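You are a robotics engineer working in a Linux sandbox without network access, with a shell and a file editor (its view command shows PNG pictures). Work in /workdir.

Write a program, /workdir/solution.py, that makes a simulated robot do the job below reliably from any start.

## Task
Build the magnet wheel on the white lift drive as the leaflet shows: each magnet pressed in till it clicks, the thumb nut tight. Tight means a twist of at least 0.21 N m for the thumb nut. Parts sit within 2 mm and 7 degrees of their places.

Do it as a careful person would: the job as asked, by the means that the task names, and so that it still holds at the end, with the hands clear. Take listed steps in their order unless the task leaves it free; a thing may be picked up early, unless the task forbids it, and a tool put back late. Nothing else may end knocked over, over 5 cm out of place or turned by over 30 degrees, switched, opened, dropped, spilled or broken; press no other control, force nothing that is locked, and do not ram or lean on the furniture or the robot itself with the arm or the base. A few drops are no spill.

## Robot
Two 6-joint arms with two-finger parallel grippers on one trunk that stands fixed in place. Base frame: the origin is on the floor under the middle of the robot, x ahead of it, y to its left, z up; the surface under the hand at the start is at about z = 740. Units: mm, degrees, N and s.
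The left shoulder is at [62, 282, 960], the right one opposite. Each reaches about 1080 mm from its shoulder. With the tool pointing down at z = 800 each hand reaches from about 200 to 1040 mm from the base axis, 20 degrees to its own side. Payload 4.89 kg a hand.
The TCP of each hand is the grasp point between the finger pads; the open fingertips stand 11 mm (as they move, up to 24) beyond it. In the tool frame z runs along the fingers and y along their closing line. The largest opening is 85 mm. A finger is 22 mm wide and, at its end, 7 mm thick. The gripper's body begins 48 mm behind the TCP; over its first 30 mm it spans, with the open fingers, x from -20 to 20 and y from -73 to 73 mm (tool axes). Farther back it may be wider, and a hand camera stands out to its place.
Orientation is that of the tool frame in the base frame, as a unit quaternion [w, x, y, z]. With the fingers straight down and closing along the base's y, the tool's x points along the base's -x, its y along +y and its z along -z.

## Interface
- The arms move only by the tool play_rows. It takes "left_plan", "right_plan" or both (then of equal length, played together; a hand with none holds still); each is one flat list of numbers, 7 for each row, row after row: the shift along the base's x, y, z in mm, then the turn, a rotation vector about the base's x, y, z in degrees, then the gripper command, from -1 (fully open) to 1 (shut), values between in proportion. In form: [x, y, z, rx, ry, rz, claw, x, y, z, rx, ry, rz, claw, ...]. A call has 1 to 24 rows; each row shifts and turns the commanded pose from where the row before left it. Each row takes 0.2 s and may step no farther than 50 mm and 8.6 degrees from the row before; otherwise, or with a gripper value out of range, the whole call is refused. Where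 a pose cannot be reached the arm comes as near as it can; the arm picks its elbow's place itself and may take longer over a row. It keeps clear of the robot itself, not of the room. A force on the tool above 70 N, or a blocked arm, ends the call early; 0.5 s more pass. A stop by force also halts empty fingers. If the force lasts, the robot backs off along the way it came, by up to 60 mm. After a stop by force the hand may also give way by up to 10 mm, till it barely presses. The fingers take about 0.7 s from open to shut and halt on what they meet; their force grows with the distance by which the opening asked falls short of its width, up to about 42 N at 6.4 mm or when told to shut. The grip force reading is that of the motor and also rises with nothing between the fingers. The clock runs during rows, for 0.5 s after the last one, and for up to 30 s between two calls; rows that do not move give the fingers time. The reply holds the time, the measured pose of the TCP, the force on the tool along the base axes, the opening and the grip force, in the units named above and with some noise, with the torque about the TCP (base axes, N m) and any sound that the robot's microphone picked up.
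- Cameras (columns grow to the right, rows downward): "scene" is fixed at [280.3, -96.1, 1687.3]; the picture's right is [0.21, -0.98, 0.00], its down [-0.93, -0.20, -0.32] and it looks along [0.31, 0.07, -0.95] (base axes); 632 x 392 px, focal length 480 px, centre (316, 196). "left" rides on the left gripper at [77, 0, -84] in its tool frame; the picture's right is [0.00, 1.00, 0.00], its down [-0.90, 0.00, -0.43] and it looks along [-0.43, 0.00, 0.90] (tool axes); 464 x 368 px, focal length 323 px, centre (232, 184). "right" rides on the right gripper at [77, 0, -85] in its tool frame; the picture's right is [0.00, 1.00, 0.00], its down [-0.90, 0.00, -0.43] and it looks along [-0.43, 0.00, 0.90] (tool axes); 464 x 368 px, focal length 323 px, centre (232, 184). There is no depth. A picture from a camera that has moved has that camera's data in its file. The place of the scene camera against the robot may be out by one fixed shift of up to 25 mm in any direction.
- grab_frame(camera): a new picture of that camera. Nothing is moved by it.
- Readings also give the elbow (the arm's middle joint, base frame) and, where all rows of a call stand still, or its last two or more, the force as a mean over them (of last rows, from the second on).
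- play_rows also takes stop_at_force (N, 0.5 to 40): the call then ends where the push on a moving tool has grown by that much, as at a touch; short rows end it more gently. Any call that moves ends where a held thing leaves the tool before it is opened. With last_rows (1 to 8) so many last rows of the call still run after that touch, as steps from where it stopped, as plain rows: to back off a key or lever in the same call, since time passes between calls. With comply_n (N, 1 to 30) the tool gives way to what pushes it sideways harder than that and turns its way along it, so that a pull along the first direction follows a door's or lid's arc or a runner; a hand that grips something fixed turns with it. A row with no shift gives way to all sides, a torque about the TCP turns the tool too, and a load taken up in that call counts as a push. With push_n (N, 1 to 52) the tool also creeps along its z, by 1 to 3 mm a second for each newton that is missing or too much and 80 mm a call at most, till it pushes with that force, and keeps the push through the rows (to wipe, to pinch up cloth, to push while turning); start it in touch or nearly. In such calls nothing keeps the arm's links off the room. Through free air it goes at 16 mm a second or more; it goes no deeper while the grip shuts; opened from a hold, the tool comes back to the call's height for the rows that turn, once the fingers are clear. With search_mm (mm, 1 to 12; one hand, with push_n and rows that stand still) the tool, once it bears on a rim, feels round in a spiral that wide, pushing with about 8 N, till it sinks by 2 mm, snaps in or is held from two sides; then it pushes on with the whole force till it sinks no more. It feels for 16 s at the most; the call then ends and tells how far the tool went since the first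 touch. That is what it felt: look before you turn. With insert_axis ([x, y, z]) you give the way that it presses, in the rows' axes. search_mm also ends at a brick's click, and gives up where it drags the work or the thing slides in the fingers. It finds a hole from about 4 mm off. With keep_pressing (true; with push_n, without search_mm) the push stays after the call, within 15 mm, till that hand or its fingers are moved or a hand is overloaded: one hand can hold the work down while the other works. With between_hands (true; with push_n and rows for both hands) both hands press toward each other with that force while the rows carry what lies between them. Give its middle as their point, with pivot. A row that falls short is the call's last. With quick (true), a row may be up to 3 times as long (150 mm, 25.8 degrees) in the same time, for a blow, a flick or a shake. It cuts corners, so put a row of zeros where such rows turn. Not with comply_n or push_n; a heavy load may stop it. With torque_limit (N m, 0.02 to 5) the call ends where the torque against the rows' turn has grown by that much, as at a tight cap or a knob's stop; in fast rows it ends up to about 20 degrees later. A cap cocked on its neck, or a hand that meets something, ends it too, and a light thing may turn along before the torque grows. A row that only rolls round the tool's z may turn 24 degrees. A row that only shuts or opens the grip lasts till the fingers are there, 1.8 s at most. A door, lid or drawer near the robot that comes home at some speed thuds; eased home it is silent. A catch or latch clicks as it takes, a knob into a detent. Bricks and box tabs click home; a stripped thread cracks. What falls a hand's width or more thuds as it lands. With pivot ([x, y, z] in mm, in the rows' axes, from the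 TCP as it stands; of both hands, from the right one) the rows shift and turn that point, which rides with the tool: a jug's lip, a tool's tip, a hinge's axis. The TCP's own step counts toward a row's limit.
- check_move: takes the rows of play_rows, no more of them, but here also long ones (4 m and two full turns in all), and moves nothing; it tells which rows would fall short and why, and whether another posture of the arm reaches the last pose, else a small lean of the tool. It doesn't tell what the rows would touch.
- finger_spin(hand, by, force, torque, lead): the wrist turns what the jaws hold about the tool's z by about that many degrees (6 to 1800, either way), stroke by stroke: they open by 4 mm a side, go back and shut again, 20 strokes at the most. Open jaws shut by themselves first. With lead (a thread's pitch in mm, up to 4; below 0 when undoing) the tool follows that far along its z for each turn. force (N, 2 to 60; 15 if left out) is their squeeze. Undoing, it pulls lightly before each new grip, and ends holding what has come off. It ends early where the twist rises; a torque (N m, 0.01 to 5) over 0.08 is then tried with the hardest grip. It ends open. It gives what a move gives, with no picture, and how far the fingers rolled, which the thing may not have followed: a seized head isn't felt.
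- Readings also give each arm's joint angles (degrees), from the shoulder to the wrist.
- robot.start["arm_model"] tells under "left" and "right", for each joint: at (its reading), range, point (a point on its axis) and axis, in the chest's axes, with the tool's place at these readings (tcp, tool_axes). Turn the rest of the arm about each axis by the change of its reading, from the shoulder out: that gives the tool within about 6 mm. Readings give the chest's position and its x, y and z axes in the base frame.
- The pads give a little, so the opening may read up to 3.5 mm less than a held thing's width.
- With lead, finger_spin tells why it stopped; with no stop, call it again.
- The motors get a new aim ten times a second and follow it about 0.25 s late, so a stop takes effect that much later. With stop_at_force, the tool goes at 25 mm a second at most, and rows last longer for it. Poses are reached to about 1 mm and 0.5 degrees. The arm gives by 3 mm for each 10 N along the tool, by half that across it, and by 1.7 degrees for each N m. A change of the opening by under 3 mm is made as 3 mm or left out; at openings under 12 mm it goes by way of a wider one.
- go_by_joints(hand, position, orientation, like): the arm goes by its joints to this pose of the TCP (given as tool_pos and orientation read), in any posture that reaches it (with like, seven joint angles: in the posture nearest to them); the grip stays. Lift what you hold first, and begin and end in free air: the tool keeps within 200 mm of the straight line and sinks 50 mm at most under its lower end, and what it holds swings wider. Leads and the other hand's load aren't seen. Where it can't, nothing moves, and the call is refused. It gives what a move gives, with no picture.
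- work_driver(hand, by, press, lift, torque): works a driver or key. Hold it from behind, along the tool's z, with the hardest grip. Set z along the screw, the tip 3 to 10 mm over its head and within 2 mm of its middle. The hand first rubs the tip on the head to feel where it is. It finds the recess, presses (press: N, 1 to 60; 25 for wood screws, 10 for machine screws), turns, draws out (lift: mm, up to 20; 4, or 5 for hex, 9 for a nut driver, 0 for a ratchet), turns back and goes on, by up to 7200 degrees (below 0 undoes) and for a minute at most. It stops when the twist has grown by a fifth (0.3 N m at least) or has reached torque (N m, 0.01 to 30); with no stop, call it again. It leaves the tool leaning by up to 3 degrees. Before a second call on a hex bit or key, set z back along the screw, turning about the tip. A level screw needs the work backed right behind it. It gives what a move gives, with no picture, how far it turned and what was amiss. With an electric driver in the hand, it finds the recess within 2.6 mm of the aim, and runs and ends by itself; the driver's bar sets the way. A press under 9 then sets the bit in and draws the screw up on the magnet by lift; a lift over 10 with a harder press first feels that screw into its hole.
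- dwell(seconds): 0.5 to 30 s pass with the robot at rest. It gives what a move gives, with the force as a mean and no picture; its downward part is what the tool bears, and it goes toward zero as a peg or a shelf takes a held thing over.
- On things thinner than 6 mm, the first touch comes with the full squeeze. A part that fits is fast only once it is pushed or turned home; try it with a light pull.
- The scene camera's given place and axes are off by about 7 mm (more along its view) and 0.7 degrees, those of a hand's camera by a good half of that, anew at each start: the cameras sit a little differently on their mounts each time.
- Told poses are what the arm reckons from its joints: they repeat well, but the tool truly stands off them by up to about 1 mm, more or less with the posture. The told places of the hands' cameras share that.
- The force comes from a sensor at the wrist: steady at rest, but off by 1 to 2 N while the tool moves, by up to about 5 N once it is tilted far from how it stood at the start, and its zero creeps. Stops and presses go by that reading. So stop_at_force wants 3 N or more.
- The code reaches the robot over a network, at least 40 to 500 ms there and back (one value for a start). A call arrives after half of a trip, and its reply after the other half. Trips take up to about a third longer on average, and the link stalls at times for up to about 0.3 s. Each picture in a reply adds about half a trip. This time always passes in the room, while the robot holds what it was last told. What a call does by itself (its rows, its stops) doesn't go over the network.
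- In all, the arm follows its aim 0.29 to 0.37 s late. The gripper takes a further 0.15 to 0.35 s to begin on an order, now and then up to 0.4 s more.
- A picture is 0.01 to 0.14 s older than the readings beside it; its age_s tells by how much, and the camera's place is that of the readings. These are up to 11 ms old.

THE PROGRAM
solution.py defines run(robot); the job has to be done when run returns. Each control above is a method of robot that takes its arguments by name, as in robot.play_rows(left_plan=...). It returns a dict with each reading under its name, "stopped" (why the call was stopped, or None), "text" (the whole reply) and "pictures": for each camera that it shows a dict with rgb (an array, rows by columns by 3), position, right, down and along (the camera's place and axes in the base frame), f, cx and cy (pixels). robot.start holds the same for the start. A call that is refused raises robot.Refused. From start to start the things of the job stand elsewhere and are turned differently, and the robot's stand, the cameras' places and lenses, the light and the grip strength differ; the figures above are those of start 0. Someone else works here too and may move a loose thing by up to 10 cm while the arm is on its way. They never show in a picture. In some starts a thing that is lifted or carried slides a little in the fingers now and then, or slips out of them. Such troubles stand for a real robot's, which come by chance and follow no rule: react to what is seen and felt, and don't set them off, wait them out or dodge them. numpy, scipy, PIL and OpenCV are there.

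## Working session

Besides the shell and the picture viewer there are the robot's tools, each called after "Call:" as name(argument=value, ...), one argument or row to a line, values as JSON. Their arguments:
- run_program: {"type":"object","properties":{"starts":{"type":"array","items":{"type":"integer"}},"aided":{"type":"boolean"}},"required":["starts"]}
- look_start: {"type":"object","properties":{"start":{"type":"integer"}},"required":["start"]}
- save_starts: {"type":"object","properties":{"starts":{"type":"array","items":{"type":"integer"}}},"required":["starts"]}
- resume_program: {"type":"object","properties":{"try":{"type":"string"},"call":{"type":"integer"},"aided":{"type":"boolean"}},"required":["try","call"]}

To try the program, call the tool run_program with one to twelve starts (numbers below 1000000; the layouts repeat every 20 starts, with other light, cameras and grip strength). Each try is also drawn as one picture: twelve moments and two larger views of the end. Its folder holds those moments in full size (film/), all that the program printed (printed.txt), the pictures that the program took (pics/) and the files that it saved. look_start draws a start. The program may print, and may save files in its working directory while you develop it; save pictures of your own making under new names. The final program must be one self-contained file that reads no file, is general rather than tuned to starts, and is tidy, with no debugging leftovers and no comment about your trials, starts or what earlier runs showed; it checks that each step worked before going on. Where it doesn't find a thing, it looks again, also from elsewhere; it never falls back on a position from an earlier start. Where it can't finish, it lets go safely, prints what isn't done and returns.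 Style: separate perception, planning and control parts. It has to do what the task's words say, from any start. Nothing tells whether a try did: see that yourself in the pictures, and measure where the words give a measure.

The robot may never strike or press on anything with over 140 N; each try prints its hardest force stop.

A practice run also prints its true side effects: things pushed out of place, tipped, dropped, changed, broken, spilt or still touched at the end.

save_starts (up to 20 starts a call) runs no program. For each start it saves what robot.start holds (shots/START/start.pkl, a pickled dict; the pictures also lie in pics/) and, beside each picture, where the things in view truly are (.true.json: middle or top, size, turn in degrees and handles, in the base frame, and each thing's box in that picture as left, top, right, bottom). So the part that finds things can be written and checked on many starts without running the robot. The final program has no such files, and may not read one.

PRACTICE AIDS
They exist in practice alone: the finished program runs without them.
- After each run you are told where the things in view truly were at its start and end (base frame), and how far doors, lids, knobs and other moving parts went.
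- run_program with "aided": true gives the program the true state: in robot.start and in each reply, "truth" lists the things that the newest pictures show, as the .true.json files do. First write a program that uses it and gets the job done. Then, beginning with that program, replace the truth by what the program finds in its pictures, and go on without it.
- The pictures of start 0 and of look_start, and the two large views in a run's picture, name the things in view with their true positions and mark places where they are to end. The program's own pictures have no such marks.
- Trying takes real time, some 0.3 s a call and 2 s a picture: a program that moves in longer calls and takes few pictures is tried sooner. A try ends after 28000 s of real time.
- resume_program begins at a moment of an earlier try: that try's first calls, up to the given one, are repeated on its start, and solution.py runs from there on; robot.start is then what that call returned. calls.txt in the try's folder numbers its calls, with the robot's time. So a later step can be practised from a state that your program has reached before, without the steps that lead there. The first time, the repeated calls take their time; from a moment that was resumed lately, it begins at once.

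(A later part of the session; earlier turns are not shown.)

```bash
cd /workdir; ls; ls src w; wc -l src/*.py; cat w/b.sh; ls runs | tail -30
```

```text
__pycache__
pics
runs
shots
solution.py
src
start0
w
src:
a_geometry.py
b_perception.py
c_control.py
d_planning.py
dev.py
old_d1.py
x1.py
x2.py
x3.py
x4.py
x5.py

w:
b.sh
e1.py
e2.py
e3.py
e4.py
g1.py
g2.py
g3.py
geo.py
leaf0.png
leafa0.png
leafa1.png
leafa2.png
leafb0.png
leafb1.png
leafb2.png
lib0.py
m1.png
m2.png
m3.png
mont.py
mr.npy
off.py
p1.py
p10.py
p2.py
p3.py
p4.py
p5.py
p6.py
p7.py
p8.py
p9.py
pk.py
sheet.py
sheet0.png
sheet12.png
sheet18.png
sheet6.png
sm.sh
st.py
t1.py
t2.py
t3.py
t4.py
t5.py
t6.py
t7.py
t8.py
t9.py
x_drive.npy
  220 src/a_geometry.py
  308 src/b_perception.py
  134 src/c_control.py
  538 src/d_planning.py
   39 src/dev.py
  365 src/old_d1.py
   59 src/x1.py
   88 src/x2.py
   22 src/x3.py
   17 src/x4.py
   31 src/x5.py
 1821 total
#!/bin/bash
cd /workdir/src; cat a_geometry.py b_perception.py c_control.py "$@" > ../solution.py; python3 -m py_compile ../solution.py
008_start0
009_start0
010_start0
011_start0
012_start0
013_start0
013_start1
013_start2
013_start3
014_start10
014_start11
014_start4
014_start5
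014_start6
014_start7
014_start8
014_start9
015_start12
015_start13
015_start14
015_start8
016_start15
016_start16
016_start17
016_start18
016_start19
016_start20
016_start21
016_start22
017_start7
```

```bash
cd /workdir; cat src/a_geometry.py
```

```text
"""Builds the magnet wheel on the lift drive: hub, six arms, six magnets, clamp disc, thumb nut.

The file has four parts: geometry (poses and the shapes of the kit), perception (finding and
measuring those shapes in hand-camera pictures), control (moving one hand) and planning (the
leaflet's steps, each with its check). Units are mm, degrees and N, in the robot's base frame.
"""
import copy
import math
import re
from dataclasses import dataclass, replace
from functools import partial
from typing import Callable

import cv2
import numpy as np
from scipy.spatial.transform import Rotation


# ======================================================================================
# Geometry
# ======================================================================================

def rotation(vector):
    """The matrix of a rotation vector given in degrees."""
    return cv2.Rodrigues(np.radians(np.asarray(vector, float)))[0]


def rotation_vector(matrix):
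    return Rotation.from_matrix(matrix).as_rotvec(degrees=True)


def wrap(angle, period=360.0):
    """The equivalent of an angle that is nearest to zero."""
    return (angle + period / 2) % period - period / 2


def up(height):
    return np.array([0.0, 0.0, height])


class Pose:
    """A rigid placement: rotation R and position p."""

    def __init__(self, R=np.eye(3), p=(0, 0, 0)):
        self.R = np.array(R, float)
        self.p = np.array(p, float)

    @staticmethod
    def level(p, yaw=0.0):
        return Pose(rotation(up(yaw)), p)

    def __matmul__(self, other):
        return Pose(self.R @ other.R, self.R @ other.p + self.p)

    def inverse(self):
        return Pose(self.R.T, -self.R.T @ self.p)

    def apply(self, points):
        return np.asarray(points, float) @ self.R.T + self.p

    def shifted(self, shift):
        return Pose(self.R, self.p + shift)

    def turned(self, angle):
        """This pose turned about its own z axis."""
        return self @ Pose.level((0, 0, 0), angle)

    def at_height(self, z):
        return Pose(self.R, (self.p[0], self.p[1], z))

    def nudged(self, step):
        """This pose shifted by step[:3] and turned by step[3:], both in its own axes."""
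        return self @ Pose(rotation(step[3:6]), step[:3])

    @property
    def yaw(self):
        """The heading of the y axis less a quarter turn: 0 for a hand in its home turn."""
        return math.degrees(math.atan2(-self.R[0, 1], self.R[1, 1]))

    @property
    def tilt(self):
        return math.degrees(math.acos(min(1.0, abs(self.R[2, 2]))))


def gap(a, b):
    """The level distance between two poses."""
    return float(np.linalg.norm((a.p - b.p)[:2]))


FINGERS_DOWN = Pose(np.diag([-1.0, 1.0, -1.0]))


def hand_pose(p, yaw=0.0):
    return Pose.level(p, yaw) @ FINGERS_DOWN


def fingertip_reach(opening):
    """How far the fingertips stand beyond the TCP at an opening."""
    return float(np.interp(opening, (0, 14, 30, 42, 50, 65, 85), (23.5, 23.7, 23.0, 21.7, 20.5, 17.3, 10.4)))


# An outline is an array with one row for each sample of a top edge: its place (3), its direction
# (3, with the material on the left) and the height of the wall under it.

def line(start, end, wall, z=0.0, spacing=1.4, margin=1.0):
    start, end = np.array([*start, z]), np.array([*end, z])
    length = np.linalg.norm(end - start)
    direction = (end - start) / length
    along = np.linspace(margin, length - margin, max(2, round((length - 2 * margin) / spacing)))
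    return np.array([[*(start + s * direction), *direction, wall] for s in along])


def path(corners, wall, **options):
    return np.vstack([line(a, b, wall, **options) for a, b in zip(corners, corners[1:])])


def arc(radius, wall, z=0.0, start=0.0, end=360.0, count=36):
    """Counter-clockwise it bounds a disc, clockwise a hole."""
    a = np.radians(start + (end - start) * (np.arange(count) + 0.5) / count)
    way, ones = np.sign(end - start), np.ones(count)
    return np.column_stack([radius * np.cos(a), radius * np.sin(a), z * ones,
                            -way * np.sin(a), way * np.cos(a), 0 * ones, wall * ones])


def hole(radius, wall, **options):
    return arc(radius, wall, start=360.0, end=0.0, **options)


def placed(outline, pose):
    return np.column_stack([pose.apply(outline[:, :3]), outline[:, 3:6] @ pose.R.T, outline[:, 6]])


def repeated(outline, count):
    return np.vstack([placed(outline, Pose.level((0, 0, 0), 360 / count * k)) for k in range(count)])


def green(hue, saturation, value):
    return (hue > 85) & (hue < 170) & (saturation > 0.3)


def orange(hue, saturation, value):
    return (hue > 10) & (hue < 38) & (saturation > 0.5)


def red(hue, saturation, value):
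    return ((hue < 12) | (hue > 335)) & (saturation > 0.42)


def colourless(hue, saturation, value):
    return (saturation < 0.36) | (value < 0.15)


@dataclass(frozen=True, eq=False)
class Shape:
    """A part as it lies right side up. Its frame has the origin on the top face and z up."""
    name: str
    outline: np.ndarray
    face: np.ndarray            # points of the top face ...
    colour: Callable            # ... and the test that their colour passes
    height: float
    period: float               # it looks the same after this turn; 0 if it is round
    width: float = 0.0          # between the fingers
    bite: float = 0.0           # how far under the top face the fingertips go
    grip_x: float = 0.0         # where along its x axis it is held
    shiny: bool = False         # known by being colourless among colours, whatever the glare

    def middle(self, pose):
        return pose.shifted(pose.R @ self.face.mean(axis=0))


TABLE_Z = 740.0
TRAY_FLOOR = 4.0                # above the table

# The drive's origin is on the spindle, level with the top of the black ring.
RING_HEIGHT = 33.7              # above the table
PLATE_Z, FLANGE_Z, HEX_Z, STUD_Z = -3.7, -3.2, 11.0, 31.1
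THREAD_PITCH = 1.25
SOCKET_DEPTH = 6.0
SOCKET_RADIUS = 68.0            # from the spindle to the middle of a magnet

RING = Shape("lift drive", np.vstack([arc(72.85, 3.7, count=120), hole(62.9, 3.7, count=120)]),
             arc(68, 0)[:, :3], colourless, RING_HEIGHT, 0)
SPINDLE = np.vstack([arc(12.0, 0.5, z=FLANGE_Z), arc(3.0, 0.0, z=STUD_Z, count=24)])
HOUSING = path([(85.5, -97.5), (85.5, 85.5), (-85.5, 85.5), (-85.5, -97.5), (85.5, -97.5)], 30,
               z=PLATE_Z, spacing=5, margin=14)

HUB = Shape("wheel hub",
            repeated(np.vstack([path([(25, -13.5), (25, -3.37), (15.15, -5.83), (15.15, 5.83),
                                      (25, 3.37), (25, 13.5)], 12),
                                line((6.07, 3.5), (6.07, -3.5), 15)]), 6),
            np.vstack([arc(11, 0, count=12), arc(22, 0, count=6)])[:, :3],
            orange, 15.0, 60, width=50.0, bite=10.0)

# An arm's origin is the middle of its socket; the dovetail points along -x.
ARM = Shape("wheel arm",
            np.vstack([path([(-7.8, 7), (-42.6, 7), (-42.6, 3.3), (-52.73, 5.78), (-52.73, -5.78),
                             (-42.6, -3.3), (-42.6, -7), (-7.8, -7)], 12),
                       arc(10.47, 12, start=-132, end=132), hole(6.5, SOCKET_DEPTH, count=30)]),
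            np.vstack([line((-52, 0), (-8, 0), 0, spacing=4), arc(8.5, 0, count=6)])[:, :3],
            green, 12.0, 360, width=14.0, bite=9.0, grip_x=-27.5)

MAGNET = Shape("pot magnet", arc(6.45, 14.5, z=-0.5, count=48),
               np.vstack([arc(1.5, 0, count=4), arc(4, 0, count=10)])[:, :3], colourless, 15.0, 0,
               width=13.0, bite=7.0, shiny=True)

# Between the pads, with the camera on its -x side, a magnet shows its core, its far rim and its foot.
HELD_MAGNET = replace(MAGNET, shiny=False, outline=np.vstack([
    arc(4.33, 0, count=24), arc(6.25, 0, z=-0.3, start=-50, end=50, count=10),
    arc(6.3, 0, z=-14.5, start=130, end=230, count=10)]))

DISC = Shape("clamp disc", np.vstack([arc(21.85, 10, count=72), hole(4.28, 10, count=24)]),
             arc(13, 0, count=12)[:, :3], colourless, 10.0, 0, width=43.0, bite=7.0)

NUT = Shape("thumb nut",
            repeated(np.vstack([path([(14.9, -1.9), (13.8, 0), (14.9, 1.9)], 14, margin=0.7),
                                arc(15.0, 14, start=9, end=21, count=3),
                                arc(5.25, 0, end=30, count=2), arc(4.0, 14, start=30, end=0, count=2)]), 12),
            arc(10, 0, count=12)[:, :3], red, 14.0, 30, width=29.5, bite=10.0)
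```

```bash
cd /workdir; cat src/b_perception.py
```

```text
# ======================================================================================
# Perception
# ======================================================================================

def told_pose(picture):
    axes = np.column_stack([picture["right"], picture["down"], picture["along"]])
    return Pose(Rotation.from_matrix(axes).as_matrix(), picture["position"])


class View:
    """A hand camera's picture, with the camera's pose and the hand that is in its way."""

    def __init__(self, picture, tool, opening, mount):
        self.rgb = np.ascontiguousarray(picture["rgb"])
        self.smooth = cv2.GaussianBlur(self.rgb.astype(np.float32), (0, 0), 0.6)
        self.camera = tool @ mount
        self.focal = picture["f"]
        self.centre = np.array([picture["cx"], picture["cy"]]) - 0.5
        self.tool = tool
        self.opening = opening
        self.load = None            # the corners of a box round what the hand holds, in its axes

    def past(self, shape, grip):
        """This view for looking past a part that the hand holds."""
        view = copy.copy(self)
        corners = grip.apply(np.vstack([shape.outline[:, :3], shape.outline[:, :3] - up(shape.height)]))
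        view.load = corners.min(axis=0) - 1.5, corners.max(axis=0) + 1.5
        return view

    def without_glare(self):
        """This view with its steps in brightness toned down against those in colour."""
        view = copy.copy(self)
        view.smooth = self.smooth - 0.8 * self.smooth.mean(axis=2, keepdims=True)
        return view

    def pixels(self, points):
        """Where points given in the camera's axes show."""
        return points[..., :2] / np.maximum(points[..., 2:], 1.0) * self.focal + self.centre

    def project(self, points):
        return self.pixels(self.camera.inverse().apply(points))

    def on_plane(self, pixels, z):
        """The points at height z that show at these pixels."""
        flat = (np.asarray(pixels, float) - self.centre) / self.focal
        rays = np.column_stack([flat, np.ones(len(flat))]) @ self.camera.R.T
        return self.camera.p + rays * (z - self.camera.p[2]) / np.minimum(rays[:, 2:], -0.3)

    def in_frame(self, pixels, margin=0.0):
        rows, columns = self.rgb.shape[:2]
        return np.all((pixels >= margin) & (pixels <= np.array([columns, rows]) - 1 - margin), axis=-1)

    def hidden(self, points):
        """Which points the hand hides: their lines of sight cross a pad, a finger, a knuckle or its load."""
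        half, tip = self.opening / 2, fingertip_reach(self.opening)
        finger = np.array((((-12, half - 0.8, tip - 39), (12, half + 8.5, tip + 1)),
                           ((-9, half + 6, tip - 45), (9, half + 16, tip - 5)),
                           ((-21, half - 1.5, tip - 80), (21, half + 45, tip - 36))))
        boxes = [*finger, *(finger * (1, -1, 1))] + ([self.load] if self.load else [])
        to_tool = self.tool.inverse()
        eye = to_tool.apply(self.camera.p)
        rays = to_tool.apply(points) - eye + 1e-9
        hidden = np.zeros(len(points), bool)
        for low, high in boxes:
            a, b = (low - eye) / rays, (high - eye) / rays
            hidden |= np.minimum(a, b).max(axis=1) < np.minimum(np.maximum(a, b).min(axis=1), 1.0)
        return hidden

    def sample(self, image, pixels, interpolation=cv2.INTER_LINEAR):
        return cv2.remap(image, pixels.astype(np.float32), None, interpolation)

    def colours(self, points):
        """The colours of those points that are in sight."""
        pixels = self.project(points)
        return self.sample(self.smooth, pixels[None])[0, self.in_frame(pixels) & ~self.hidden(points)]

    def share(self, points, colour):
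        """The share of the points in sight that have a colour; NaN if too few are in sight."""
        colours = self.colours(points)
        return float(has_colour(colours[None], colour).mean()) if len(colours) > 0.4 * len(points) else math.nan


def has_colour(image, colour):
    return colour(*cv2.split(cv2.cvtColor(image.astype(np.float32) / 255, cv2.COLOR_RGB2HSV)))


def find_edges(view, camera, outline, reach):
    """Looks across each sample of a placed outline for the picture's edge, up to reach pixels off.

    Gives the edge points, their normals, which samples should show and which were found. An edge
    whose wall shows as a thin strip is left out, since the strip's two borders would be confused.
    """
    to_camera = camera.inverse()
    points = to_camera.apply(outline[:, :3])
    pixels = view.pixels(points)
    along = view.pixels(points + 0.1 * outline[:, 3:6] @ to_camera.R.T) - pixels
    outward = np.column_stack([-along[:, 1], along[:, 0]]) / (np.linalg.norm(along, axis=1)[:, None] + 1e-9)
    foot = view.pixels(points - outline[:, 6:] * to_camera.R[:, 2])
    strip = np.sum((foot - pixels) * outward, axis=1)
    due = ((strip < 0.3) | (strip > reach + 2)) & view.in_frame(pixels, reach + 2)
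    due &= ~view.hidden(outline[:, :3])

    steps = np.arange(-reach - 1, reach + 1.01, 0.5)
    profile = view.sample(view.smooth, pixels[:, None] + steps[:, None] * outward[:, None], cv2.INTER_CUBIC)
    slope = np.linalg.norm(profile[:, 2:] - profile[:, :-2], axis=2)
    before, middle, after = slope[:, :-2], slope[:, 1:-1], slope[:, 2:]
    steps = steps[2:-2]
    merit = middle * np.exp(-0.5 * (steps / reach) ** 2) * ((middle >= before) & (middle >= after))
    best = np.arange(len(outline)), merit.argmax(axis=1)
    curvature = np.minimum(before[best] - 2 * middle[best] + after[best], -1e-6)
    offset = steps[best[1]] + np.clip(0.25 * (before[best] - after[best]) / curvature, -0.5, 0.5)
    return pixels + offset[:, None] * outward, outward, due, due & (merit[best] > 5.0)


def fit_edges(views, outline, model, spread, reaches):
    """Adjusts a model's parameters till the outline lies on the pictures' edges.

    model(x, view) gives the poses of the camera and of the outline; spread tells how far each
    parameter may be from zero. Gives the parameters and the share of the outline that is matched.
    """
    spread = np.array(spread, float)
    x = np.zeros(len(spread))
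    free = np.flatnonzero(spread)
    for reach in reaches:
        sightings = []
        for view in views:
            camera, pose = model(x, view)
            sightings.append(find_edges(view, camera, placed(outline, pose), reach))

        def misses(values):
            parts = []
            for view, (edge, outward, _, found) in zip(views, sightings):
                camera, pose = model(values, view)
                pixels = view.pixels((camera.inverse() @ pose).apply(outline[found, :3]))
                parts.append(np.sum((pixels - edge[found]) * outward[found], axis=1))
            return np.concatenate(parts)

        miss = misses(x)
        if len(miss) < 8:
            return x, 0.0
        slopes = np.column_stack([(misses(x + 0.01 * np.eye(len(x))[k]) - miss) / 0.01 for k in free])
        step, scale = np.zeros(len(free)), max(0.3, reach / 4 - 0.2)
        for _ in range(8):
            weight = 1 / (scale ** 2 + (miss + slopes @ step) ** 2) / 4
            normal = slopes.T @ (weight[:, None] * slopes) + np.diag(spread[free] ** -2)
            step = np.linalg.solve(normal, -slopes.T @ (weight * miss) - x[free] / spread[free] ** 2)
        x[free] += step
    due = sum(int(sighting[2].sum()) for sighting in sightings)
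    matched = np.sum(np.abs(miss + slopes @ step) < 0.75)
    return x, float(matched / max(due, 0.25 * len(outline) * len(views)))


@dataclass
class Sighting:
    pose: Pose
    support: float              # the share of the outline that the picture bears out


def refine(views, shape, guess, rise=0.0, lean=0.0, reaches=(4, 3, 2, 2)):
    """Fits a shape's pose near a guess; its height may change by about rise, its tilt by lean."""
    views = [view.without_glare() if shape.shiny else view for view in views]
    lean = 0.0 if shape.shiny else lean
    spread = (3, 3, rise, lean, lean, 8 if shape.period else 0)
    x, support = fit_edges(views, shape.outline, lambda x, view: (view.camera, guess.nudged(x)), spread, reaches)
    return Sighting(guess.nudged(x), support)


def candidates(view, shape, z, near=None, radius=30.0, limit=24):
    """Rough level poses at height z where a shape's edges and colour show, the best first."""
    size = float(np.abs(shape.outline[:, :2]).max()) * 1.05
    if near is None:
        rows, columns = view.rgb.shape[:2]
        corners = view.on_plane([(0, 0), (columns, 0), (0, rows), (columns, rows)], z)[:, :2]
        low, high = corners.min(axis=0), corners.max(axis=0)
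    else:
        low, high = near[:2] - radius - size, near[:2] + radius + size
    step = max(0.5, 1.15 * (view.camera.p[2] - z) / view.focal)
    xs, ys = np.meshgrid(np.arange(low[0], high[0], step), np.arange(low[1], high[1], step))
    pixels = view.project(np.dstack([xs, ys, np.full_like(xs, z)]))
    flat = view.sample(view.smooth, pixels)
    seen = view.in_frame(pixels, 3)
    tone = cv2.GaussianBlur(np.sqrt(flat), (0, 0), 0.8)
    gx, gy = np.gradient(tone, axis=1), np.gradient(tone, axis=0)
    strength = np.sum(gx * gx + gy * gy, axis=2) + 0.04
    layers = [np.sum(gx * gx - gy * gy, axis=2) / strength, np.sum(2 * gx * gy, axis=2) / strength,
              has_colour(flat, shape.colour)]
    layers = [(layer * seen).astype(np.float32) for layer in layers]

    half = math.ceil(1.2 * size / step) + 1

    def mean_over(layer, points, weights):
        kernel = np.zeros((2 * half + 1, 2 * half + 1), np.float32)
        cells = np.rint(points[:, :2] / step).astype(int) + half
        np.add.at(kernel, (cells[:, 1], cells[:, 0]), weights / len(points))
        return cv2.filter2D(layer, -1, kernel, borderType=cv2.BORDER_CONSTANT)

    best, best_yaw = np.zeros(xs.shape), np.zeros(xs.shape)
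    for yaw in np.arange(0, shape.period or 1, 5.0):
        turn = Pose.level((0, 0, 0), yaw)
        outline = placed(shape.outline, turn)
        doubled = 2 * np.arctan2(outline[:, 3], -outline[:, 4])
        edges = mean_over(layers[0], outline, np.cos(doubled)) + mean_over(layers[1], outline, np.sin(doubled))
        score = edges * np.clip(mean_over(layers[2], turn.apply(shape.face), 1.0) / 0.7, 0, 1)
        best_yaw[score > best] = yaw
        best = np.maximum(best, score)
    if near is not None:
        best[np.hypot(xs - near[0], ys - near[1]) > radius] = 0
    poses = []
    while len(poses) < limit and best.max() > 0.3:
        peak = np.unravel_index(best.argmax(), best.shape)
        poses.append(Pose.level((xs[peak], ys[peak], z), best_yaw[peak]))
        best[np.hypot(xs - xs[peak], ys - ys[peak]) < 5] = 0
    return poses


def colours_agree(view, shape, pose):
    """Whether a part's face has its colour, and a shiny one stands out from what is round it."""
    if shape.shiny and view.share(pose.apply(1.6 * shape.outline[:, :3]), shape.colour) > 0.4:
        return False
    return view.share(pose.apply(shape.face), shape.colour) >= 0.7


def detect(views, shape, z, rise=0.0, lean=0.0, enough=0.7, guesses=(), **search):
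    """The parts of a shape that all views show with their top at about height z, the clearest first."""
    guesses = [*guesses, *candidates(views[0], shape, z, **search)]
    fits = [refine(views, shape, guess, rise, lean) for guess in guesses]
    found = []
    for fit in sorted(fits, key=lambda fit: -fit.support):
        new = all(gap(shape.middle(fit.pose), shape.middle(other.pose)) > 12 for other in found)
        if new and fit.support >= enough and all(colours_agree(view, shape, fit.pose) for view in views):
            found.append(fit)
    return found


def measure(view, shape, place, heights=(0,), turns=(0,)):
    """Fits a part that should be at a place, but may stand higher, lower or turned by one of these."""
    fits = [refine([view], shape, place.shifted(up(height)).turned(turn), rise=2, lean=3)
            for height in heights for turn in turns]
    return max(fits, key=lambda fit: fit.support)


def measure_held(view, shape, grip):
    """Fits the pose, in the hand's axes, of the part that it holds.

    One picture says little about a shift along its line of sight, so the plainest account that
    fits is taken: the part sits as it was taken, it has sagged under its weight, or it has shifted.
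    """
    outline = (HELD_MAGNET if shape is MAGNET else shape).outline
    pinch = Pose(p=up(grip.apply((shape.grip_x, 0, 0))[2] + 3))

    def fit(start, spread):
        def pose(x):
            return pinch.nudged(start + x) @ pinch.inverse() @ grip

        x, support = fit_edges([view], outline, lambda x, view: (view.camera, view.tool @ pose(x)),
                               spread, (4, 3, 2, 2))
        return start + x, Sighting(pose(x), support)

    _, best = fit(np.zeros(6), (1.5, 1.5, 0.2, 0, 0, 1.5))
    change, sagged = max((fit(np.array([0, 0, sag, 0, pitch, 0]), (0, 1.5, 2, 0, 3, 1.5))
                          for sag in (0, 2.5, 5) for pitch in (0, -5, 5)), key=lambda result: result[1].support)
    if (abs(change[2]) > 1.1 or abs(change[4]) > 1.8) and sagged.support > best.support - 0.03:
        best = sagged
    _, shifted = fit(change, (3, 1.5, 2, 1, 3, 1.5))
    return shifted if shifted.support > best.support + 0.15 else best


def is_bare(view, centre, radius):
    """Whether a round patch of the table is of one colour all over."""
    points = centre + np.vstack([arc(r, 0, count=round(1.5 * r))[:, :3] for r in np.arange(2, radius, 4)])
    colours = view.colours(points)
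    tints = colours / (colours.sum(axis=1, keepdims=True) + 1)
    return len(tints) > len(points) / 2 and np.mean(np.abs(tints - np.median(tints, axis=0)).max(axis=1) > 0.06) < 0.01


def find_ring(view, near=None):
    """The drive's ring as a camera sees it whose place may be off by a centimetre; or None."""
    fits = [fit for z in TABLE_Z + RING_HEIGHT + np.arange(-15, 16, 3)
            for fit in detect([view], RING, z, rise=5, enough=0.45, near=near, radius=120, limit=1)]
    return max(fits, key=lambda fit: fit.support, default=None)


def calibrate(views, rings, ring_z):
    """From views of the drive at several turns: how the camera sits on the hand, and where the spindle is.

    The ring's height is taken as known; it ties the camera to the fingertips.
    """
    equations = np.vstack([np.column_stack([view.tool.R, -np.eye(3)[:, :2]]) for view in views])
    rough = np.linalg.lstsq(equations, np.concatenate([up(ring_z) - ring.p for ring in rings]), rcond=None)[0]
    mount = (views[0].tool.inverse() @ views[0].camera).shifted(rough[:3])
    spindle = Pose(p=(*rough[3:], ring_z))
    x, support = fit_edges(views, np.vstack([RING.outline, SPINDLE]),
                           lambda x, view: (view.tool @ mount.nudged(x), spindle.shifted((x[6], x[7], 0))),
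                           (5, 5, 5, 0.6, 0.6, 0.6, 5, 5), (6, 4, 3, 2, 2))
    return mount.nudged(x), Sighting(spindle.shifted((x[6], x[7], 0)), support)


def drive_heading(views, spindle):
    """The drive's turn, from the edges of its housing. The flats of the hex are square to its x."""
    def fit(yaw, reaches):
        x, support = fit_edges(views, HOUSING,
                               lambda x, view: (view.camera, Pose.level(spindle.p, yaw + x[0])), (5,), reaches)
        return Sighting(Pose.level(spindle.p, yaw + x[0]), support)

    rough = max((fit(yaw, (4,)) for yaw in range(0, 360, 3)), key=lambda sighting: sighting.support)
    return fit(rough.pose.yaw, (4, 3, 2))
```

```bash
cd /workdir; cat src/c_control.py; cat src/dev.py; cat src/x5.py
```

```text
# ======================================================================================
# Control
# ======================================================================================

class Hand:
    """One arm with its gripper and camera. Rows are steps, so it keeps count of the pose asked for."""

    ROW_MM, ROW_DEGREES, ROWS = 40.0, 8.2, 24
    WRIST_RANGE = 170.0

    def __init__(self, robot, side):
        self.robot, self.side = robot, side
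        self.reading = robot.start
        self.aim = self.pose
        self.claw = -1.0
        self.clicked = False
        self.told_mount = self.pose.inverse() @ told_pose(robot.start["pictures"][side])
        self.mount = self.told_mount        # the camera's pose on the hand, till it is calibrated
        model = robot.start["arm_model"][side]
        self.base = np.array(model["point"][0][:2])
        sideways = np.array(model["axis"][1][:2])
        self.side_offset = float((np.array(model["tcp"][:2]) - self.base) @ sideways)

    @property
    def pose(self):
        w, x, y, z = self.reading[self.side + "_orientation"]
        return Pose(Rotation.from_quat((x, y, z, w)).as_matrix(), self.reading[self.side + "_tool_pos"])

    @property
    def opening(self):
        return self.reading[self.side + "_gripper_width"]

    @property
    def force(self):
        return np.array(self.reading[self.side + "_wrist_force"])

    def heading(self, pose):
        """Where the arm points when the hand is at a pose."""
        dx, dy = pose.p[:2] - self.base
        return math.degrees(math.atan2(dy, dx) - math.asin(self.side_offset / math.hypot(dx, dy)))

    def wrist(self, pose):
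        """How far the wrist is turned from the middle of its range at a pose."""
        return wrap(pose.yaw - self.heading(pose))

    def can_turn_to(self, pose):
        return abs(self.wrist(pose)) < self.WRIST_RANGE

    def look(self):
        """A picture from the hand at rest. Its axes tell the hand's turn more finely than the readings do."""
        picture = self.robot.grab_frame(camera=self.side)["pictures"][self.side]
        tool = Pose(told_pose(picture).R @ self.told_mount.R.T, self.pose.p)
        return View(picture, tool, self.opening, self.mount)

    def play(self, steps, **options):
        """Plays steps (shift and turn) with the grip as it is set. Tells whether all of them ran."""
        for first in range(0, len(steps), self.ROWS):
            chunk = steps[first:first + self.ROWS]
            plan = [float(value) for step in chunk for value in (*step, self.claw)]
            self.reading = self.robot.play_rows(**{self.side + "_plan": plan}, **options)
            self.clicked |= bool(re.search(r"heard:.*(snap|click)", self.reading["text"]))
            for step in chunk:
                self.aim = Pose(rotation(step[3:]) @ self.aim.R, self.aim.p + step[:3])
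            self.take_stock()
            if self.reading["stopped"]:
                self.aim = self.aim.at_height(self.pose.p[2])
                return False
        return True

    def take_stock(self):
        """Keeps the count of the asked pose true to the pose that is read."""
        pose = self.pose
        shift, turn = pose.p - self.aim.p, rotation_vector(pose.R @ self.aim.R.T)
        shift *= np.where(np.abs(shift) > 1.5, 1.0, 0.25)
        turn *= np.where(np.abs(turn) > 1.0, 1.0, 0.25)
        self.aim = Pose(rotation(turn) @ self.aim.R, self.aim.p + shift)

    def steps_to(self, start, end, row_mm):
        """Steps along the straight line, with the wrist going round the way that its range allows."""
        swing = self.wrist(end) - self.wrist(start) + self.heading(end) - self.heading(start)
        rest = rotation_vector(rotation(up(-swing)) @ end.R @ start.R.T)
        count = max(1, math.ceil(np.linalg.norm(end.p - start.p) / row_mm),
                    math.ceil((abs(swing) + np.linalg.norm(rest)) / self.ROW_DEGREES))
        turns = [rotation(up(swing * k / count)) @ rotation(rest * k / count) for k in range(count + 1)]
        return [np.array([*(end.p - start.p) / count, *rotation_vector(b @ a.T)]) for a, b in zip(turns, turns[1:])]

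    def go(self, *poses, row_mm=ROW_MM, rest=0, **options):
        """Goes through poses, then stands still for some rows. Tells whether it got there unstopped."""
        steps = []
        for start, end in zip((self.aim, *poses), poses):
            steps += self.steps_to(start, end, row_mm)
        return self.play(steps + [np.zeros(6)] * rest, **options)

    def travel(self, end, height, rest=1):
        """Goes to a pose by way of a height."""
        here = self.aim
        height = max(height, min(here.p[2], end.p[2]))
        over = (here.at_height(max(height, here.p[2])), end.at_height(max(height, end.p[2])))
        poses = over[0 if here.p[2] < height - 2 else 1:2 if end.p[2] < height - 2 else 1]
        return self.go(*poses, end, rest=rest)

    def lower(self, z, force, row_mm=2.0):
        """Goes straight down to a height or till it is pushed back. Tells whether it touched."""
        return not self.go(self.aim.at_height(z), row_mm=row_mm, stop_at_force=force)

    def line_up(self, goal):
        """Goes to a pose and corrects the level miss, as far as the motors' 1 mm steps allow."""
        self.go(goal.shifted(up(3)), goal, rest=1)
        for _ in range(3):
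            miss = (goal.p - self.pose.p) * (1, 1, 0)
            if np.abs(miss).max() < 0.6:
                break
            self.go(self.aim.shifted(np.sign(miss) * (np.abs(miss) >= 0.6) * np.maximum(np.abs(miss), 0.9)), rest=1)

    def ask_opening(self, width):
        """Sets the opening that the next rows will ask for."""
        self.claw = float(np.clip(1 - 2 * width / 85, -1, 1))

    def set_opening(self, width):
        self.ask_opening(width)
        self.play([np.zeros(6)] * 2)

    def rise(self, height, rest=0):
        self.go(self.aim.at_height(self.pose.p[2] + height), rest=rest)

    def screw(self, angle, pitch, torque):
        """Turns what is between the fingers, stroke by stroke. Tells whether it met that torque."""
        self.reading = self.robot.finger_spin(hand=self.side, by=angle, force=15, torque=torque,
                                              lead=math.copysign(pitch, angle))
        self.aim = self.pose
        self.ask_opening(self.opening)
        return "torque asked" in self.reading["text"]




# ---------------------------------------------------------------- dev harness
import pickle as _pickle
np.set_printoptions(precision=2, suppress=True, linewidth=220)
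def ps(p): return f'({p.p[0]:.2f},{p.p[1]:.2f},{p.p[2]:.2f}|{p.yaw:.2f} t{p.tilt:.1f})'
class _Spy:
    def __init__(s, robot):
        s._r = robot; s.start = robot.start; s.Refused = robot.Refused; s.n = 0; s.truth = robot.start.get('truth')
        s._log = open('log.txt', 'w')
    def __getattr__(s, name):
        f = getattr(s._r, name)
        def call(**k):
            rep = f(**k); s.n += 1
            if rep.get('truth'): s.truth = rep['truth']
            h = k.get('hand') or k.get('camera') or ('left' if 'left_plan' in k else 'right')
            s.rep = rep
            if name == 'grab_frame': print(f'#{s.n} grab {h}', file=s._log, flush=True)
            if name in ('grab_frame', 'check_move'): return rep
            o = {a: b for a, b in k.items() if not a.endswith('_plan') and a not in ('hand', 'camera')}
            n = len(k.get(h + '_plan', ())) // 7
            w, x, y, z = rep[h + '_orientation']; R = Rotation.from_quat((x, y, z, w)).as_matrix()
            extra = [t for t in rep['text'].split('\n') if not t.startswith(('left_', 'right_', 'chest', 'time_s', 'left joints', 'right joints', 'pictures', 'truth'))]
            print(f"#{s.n} {rep['time_s']} {name[:4]} {h[0]} n{n} {o or ''} {rep[h+'_tool_pos']} y{Pose(R).yaw:.1f} t{Pose(R).tilt:.1f} F{rep[h+'_wrist_force']} M{rep[h+'_moment']} w{rep[h+'_gripper_width']} g{rep[h+'_gripper_force']} {' | '.join(extra).replace('the force on the tool changed by as much as was asked; the commanded pose now lies on the row' + chr(39) + 's line, as far along as the tool got', 'TOUCH')}", file=s._log, flush=True)
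            return rep
        return call
_look = Hand.look
def _spy_look(self):
    v = _look(self)
    _pickle.dump((self.robot.rep['pictures'][self.side], v.tool.R, v.tool.p, v.opening, self.mount.R, self.mount.p, self.robot.rep.get('truth')), open(f'v{self.robot.n:04d}.pkl', 'wb'))
    return v
Hand.look = _spy_look
_SPY = []
def note(*a):
    print(*a, file=_SPY[0]._log, flush=True)
_run = run
def run(robot):
    _SPY.append(_Spy(robot))
    _run(_SPY[0])


# ---- experiment: drop parts on purpose and look at them
def _exp(robot):
    b = Builder(robot); pl, h = b.place, b.handler
    pl.use(pl.left)
    def tip_drop(shape, spot, tilt_vec, height):
        h.fetch(shape, Pose.level(spot, 0)); hand = h.hand
        goal = hand_pose(np.array(spot) + up(height), 0)
        hand.travel(goal.shifted(up(40)), pl.carry)
        hand.go(Pose(rotation(tilt_vec) @ goal.R, goal.p), rest=1)
        hand.set_opening(60); h.shape = None
        hand.go(goal.shifted(up(40)))
    T = pl.table
    tip_drop(ARM, (420, 300, T), (60, 0, 0), 75)
    tip_drop(ARM, (420, 200, T), (75, 0, 0), 110)
    tip_drop(ARM, (420, 100, T), (0, -60, 0), 110)
    tip_drop(ARM, (420, 10, T), (80, 0, 0), 150)
    for y in (250, 60):
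        pl.look_twice(np.array([420, y, T]), 260)
    tip_drop(HUB, (420, -90, T), (-80, 0, 0), 130)
    tip_drop(MAGNET, (430, -190, T), (0, -45, 0), 45)
    tip_drop(MAGNET, (430, -290, T), (0, 0, 0), 110)
    tip_drop(MAGNET, (*(pl.drive.p[:2] + (-30, 0)), T), (0, -45, 0), 100)
    tip_drop(MAGNET, (640, -290, T), (0, -45, 0), 60)
    tip_drop(NUT, (380, -380, T), (0, -70, 0), 90)
    for y in (-100, -300):
        pl.look_twice(np.array([420, y, T]), 260)
    pl.look_twice(pl.drive.p, 230); pl.look_twice(np.array([620, -240, T]), 260)
    b.stand_clear()
run = _exp
```

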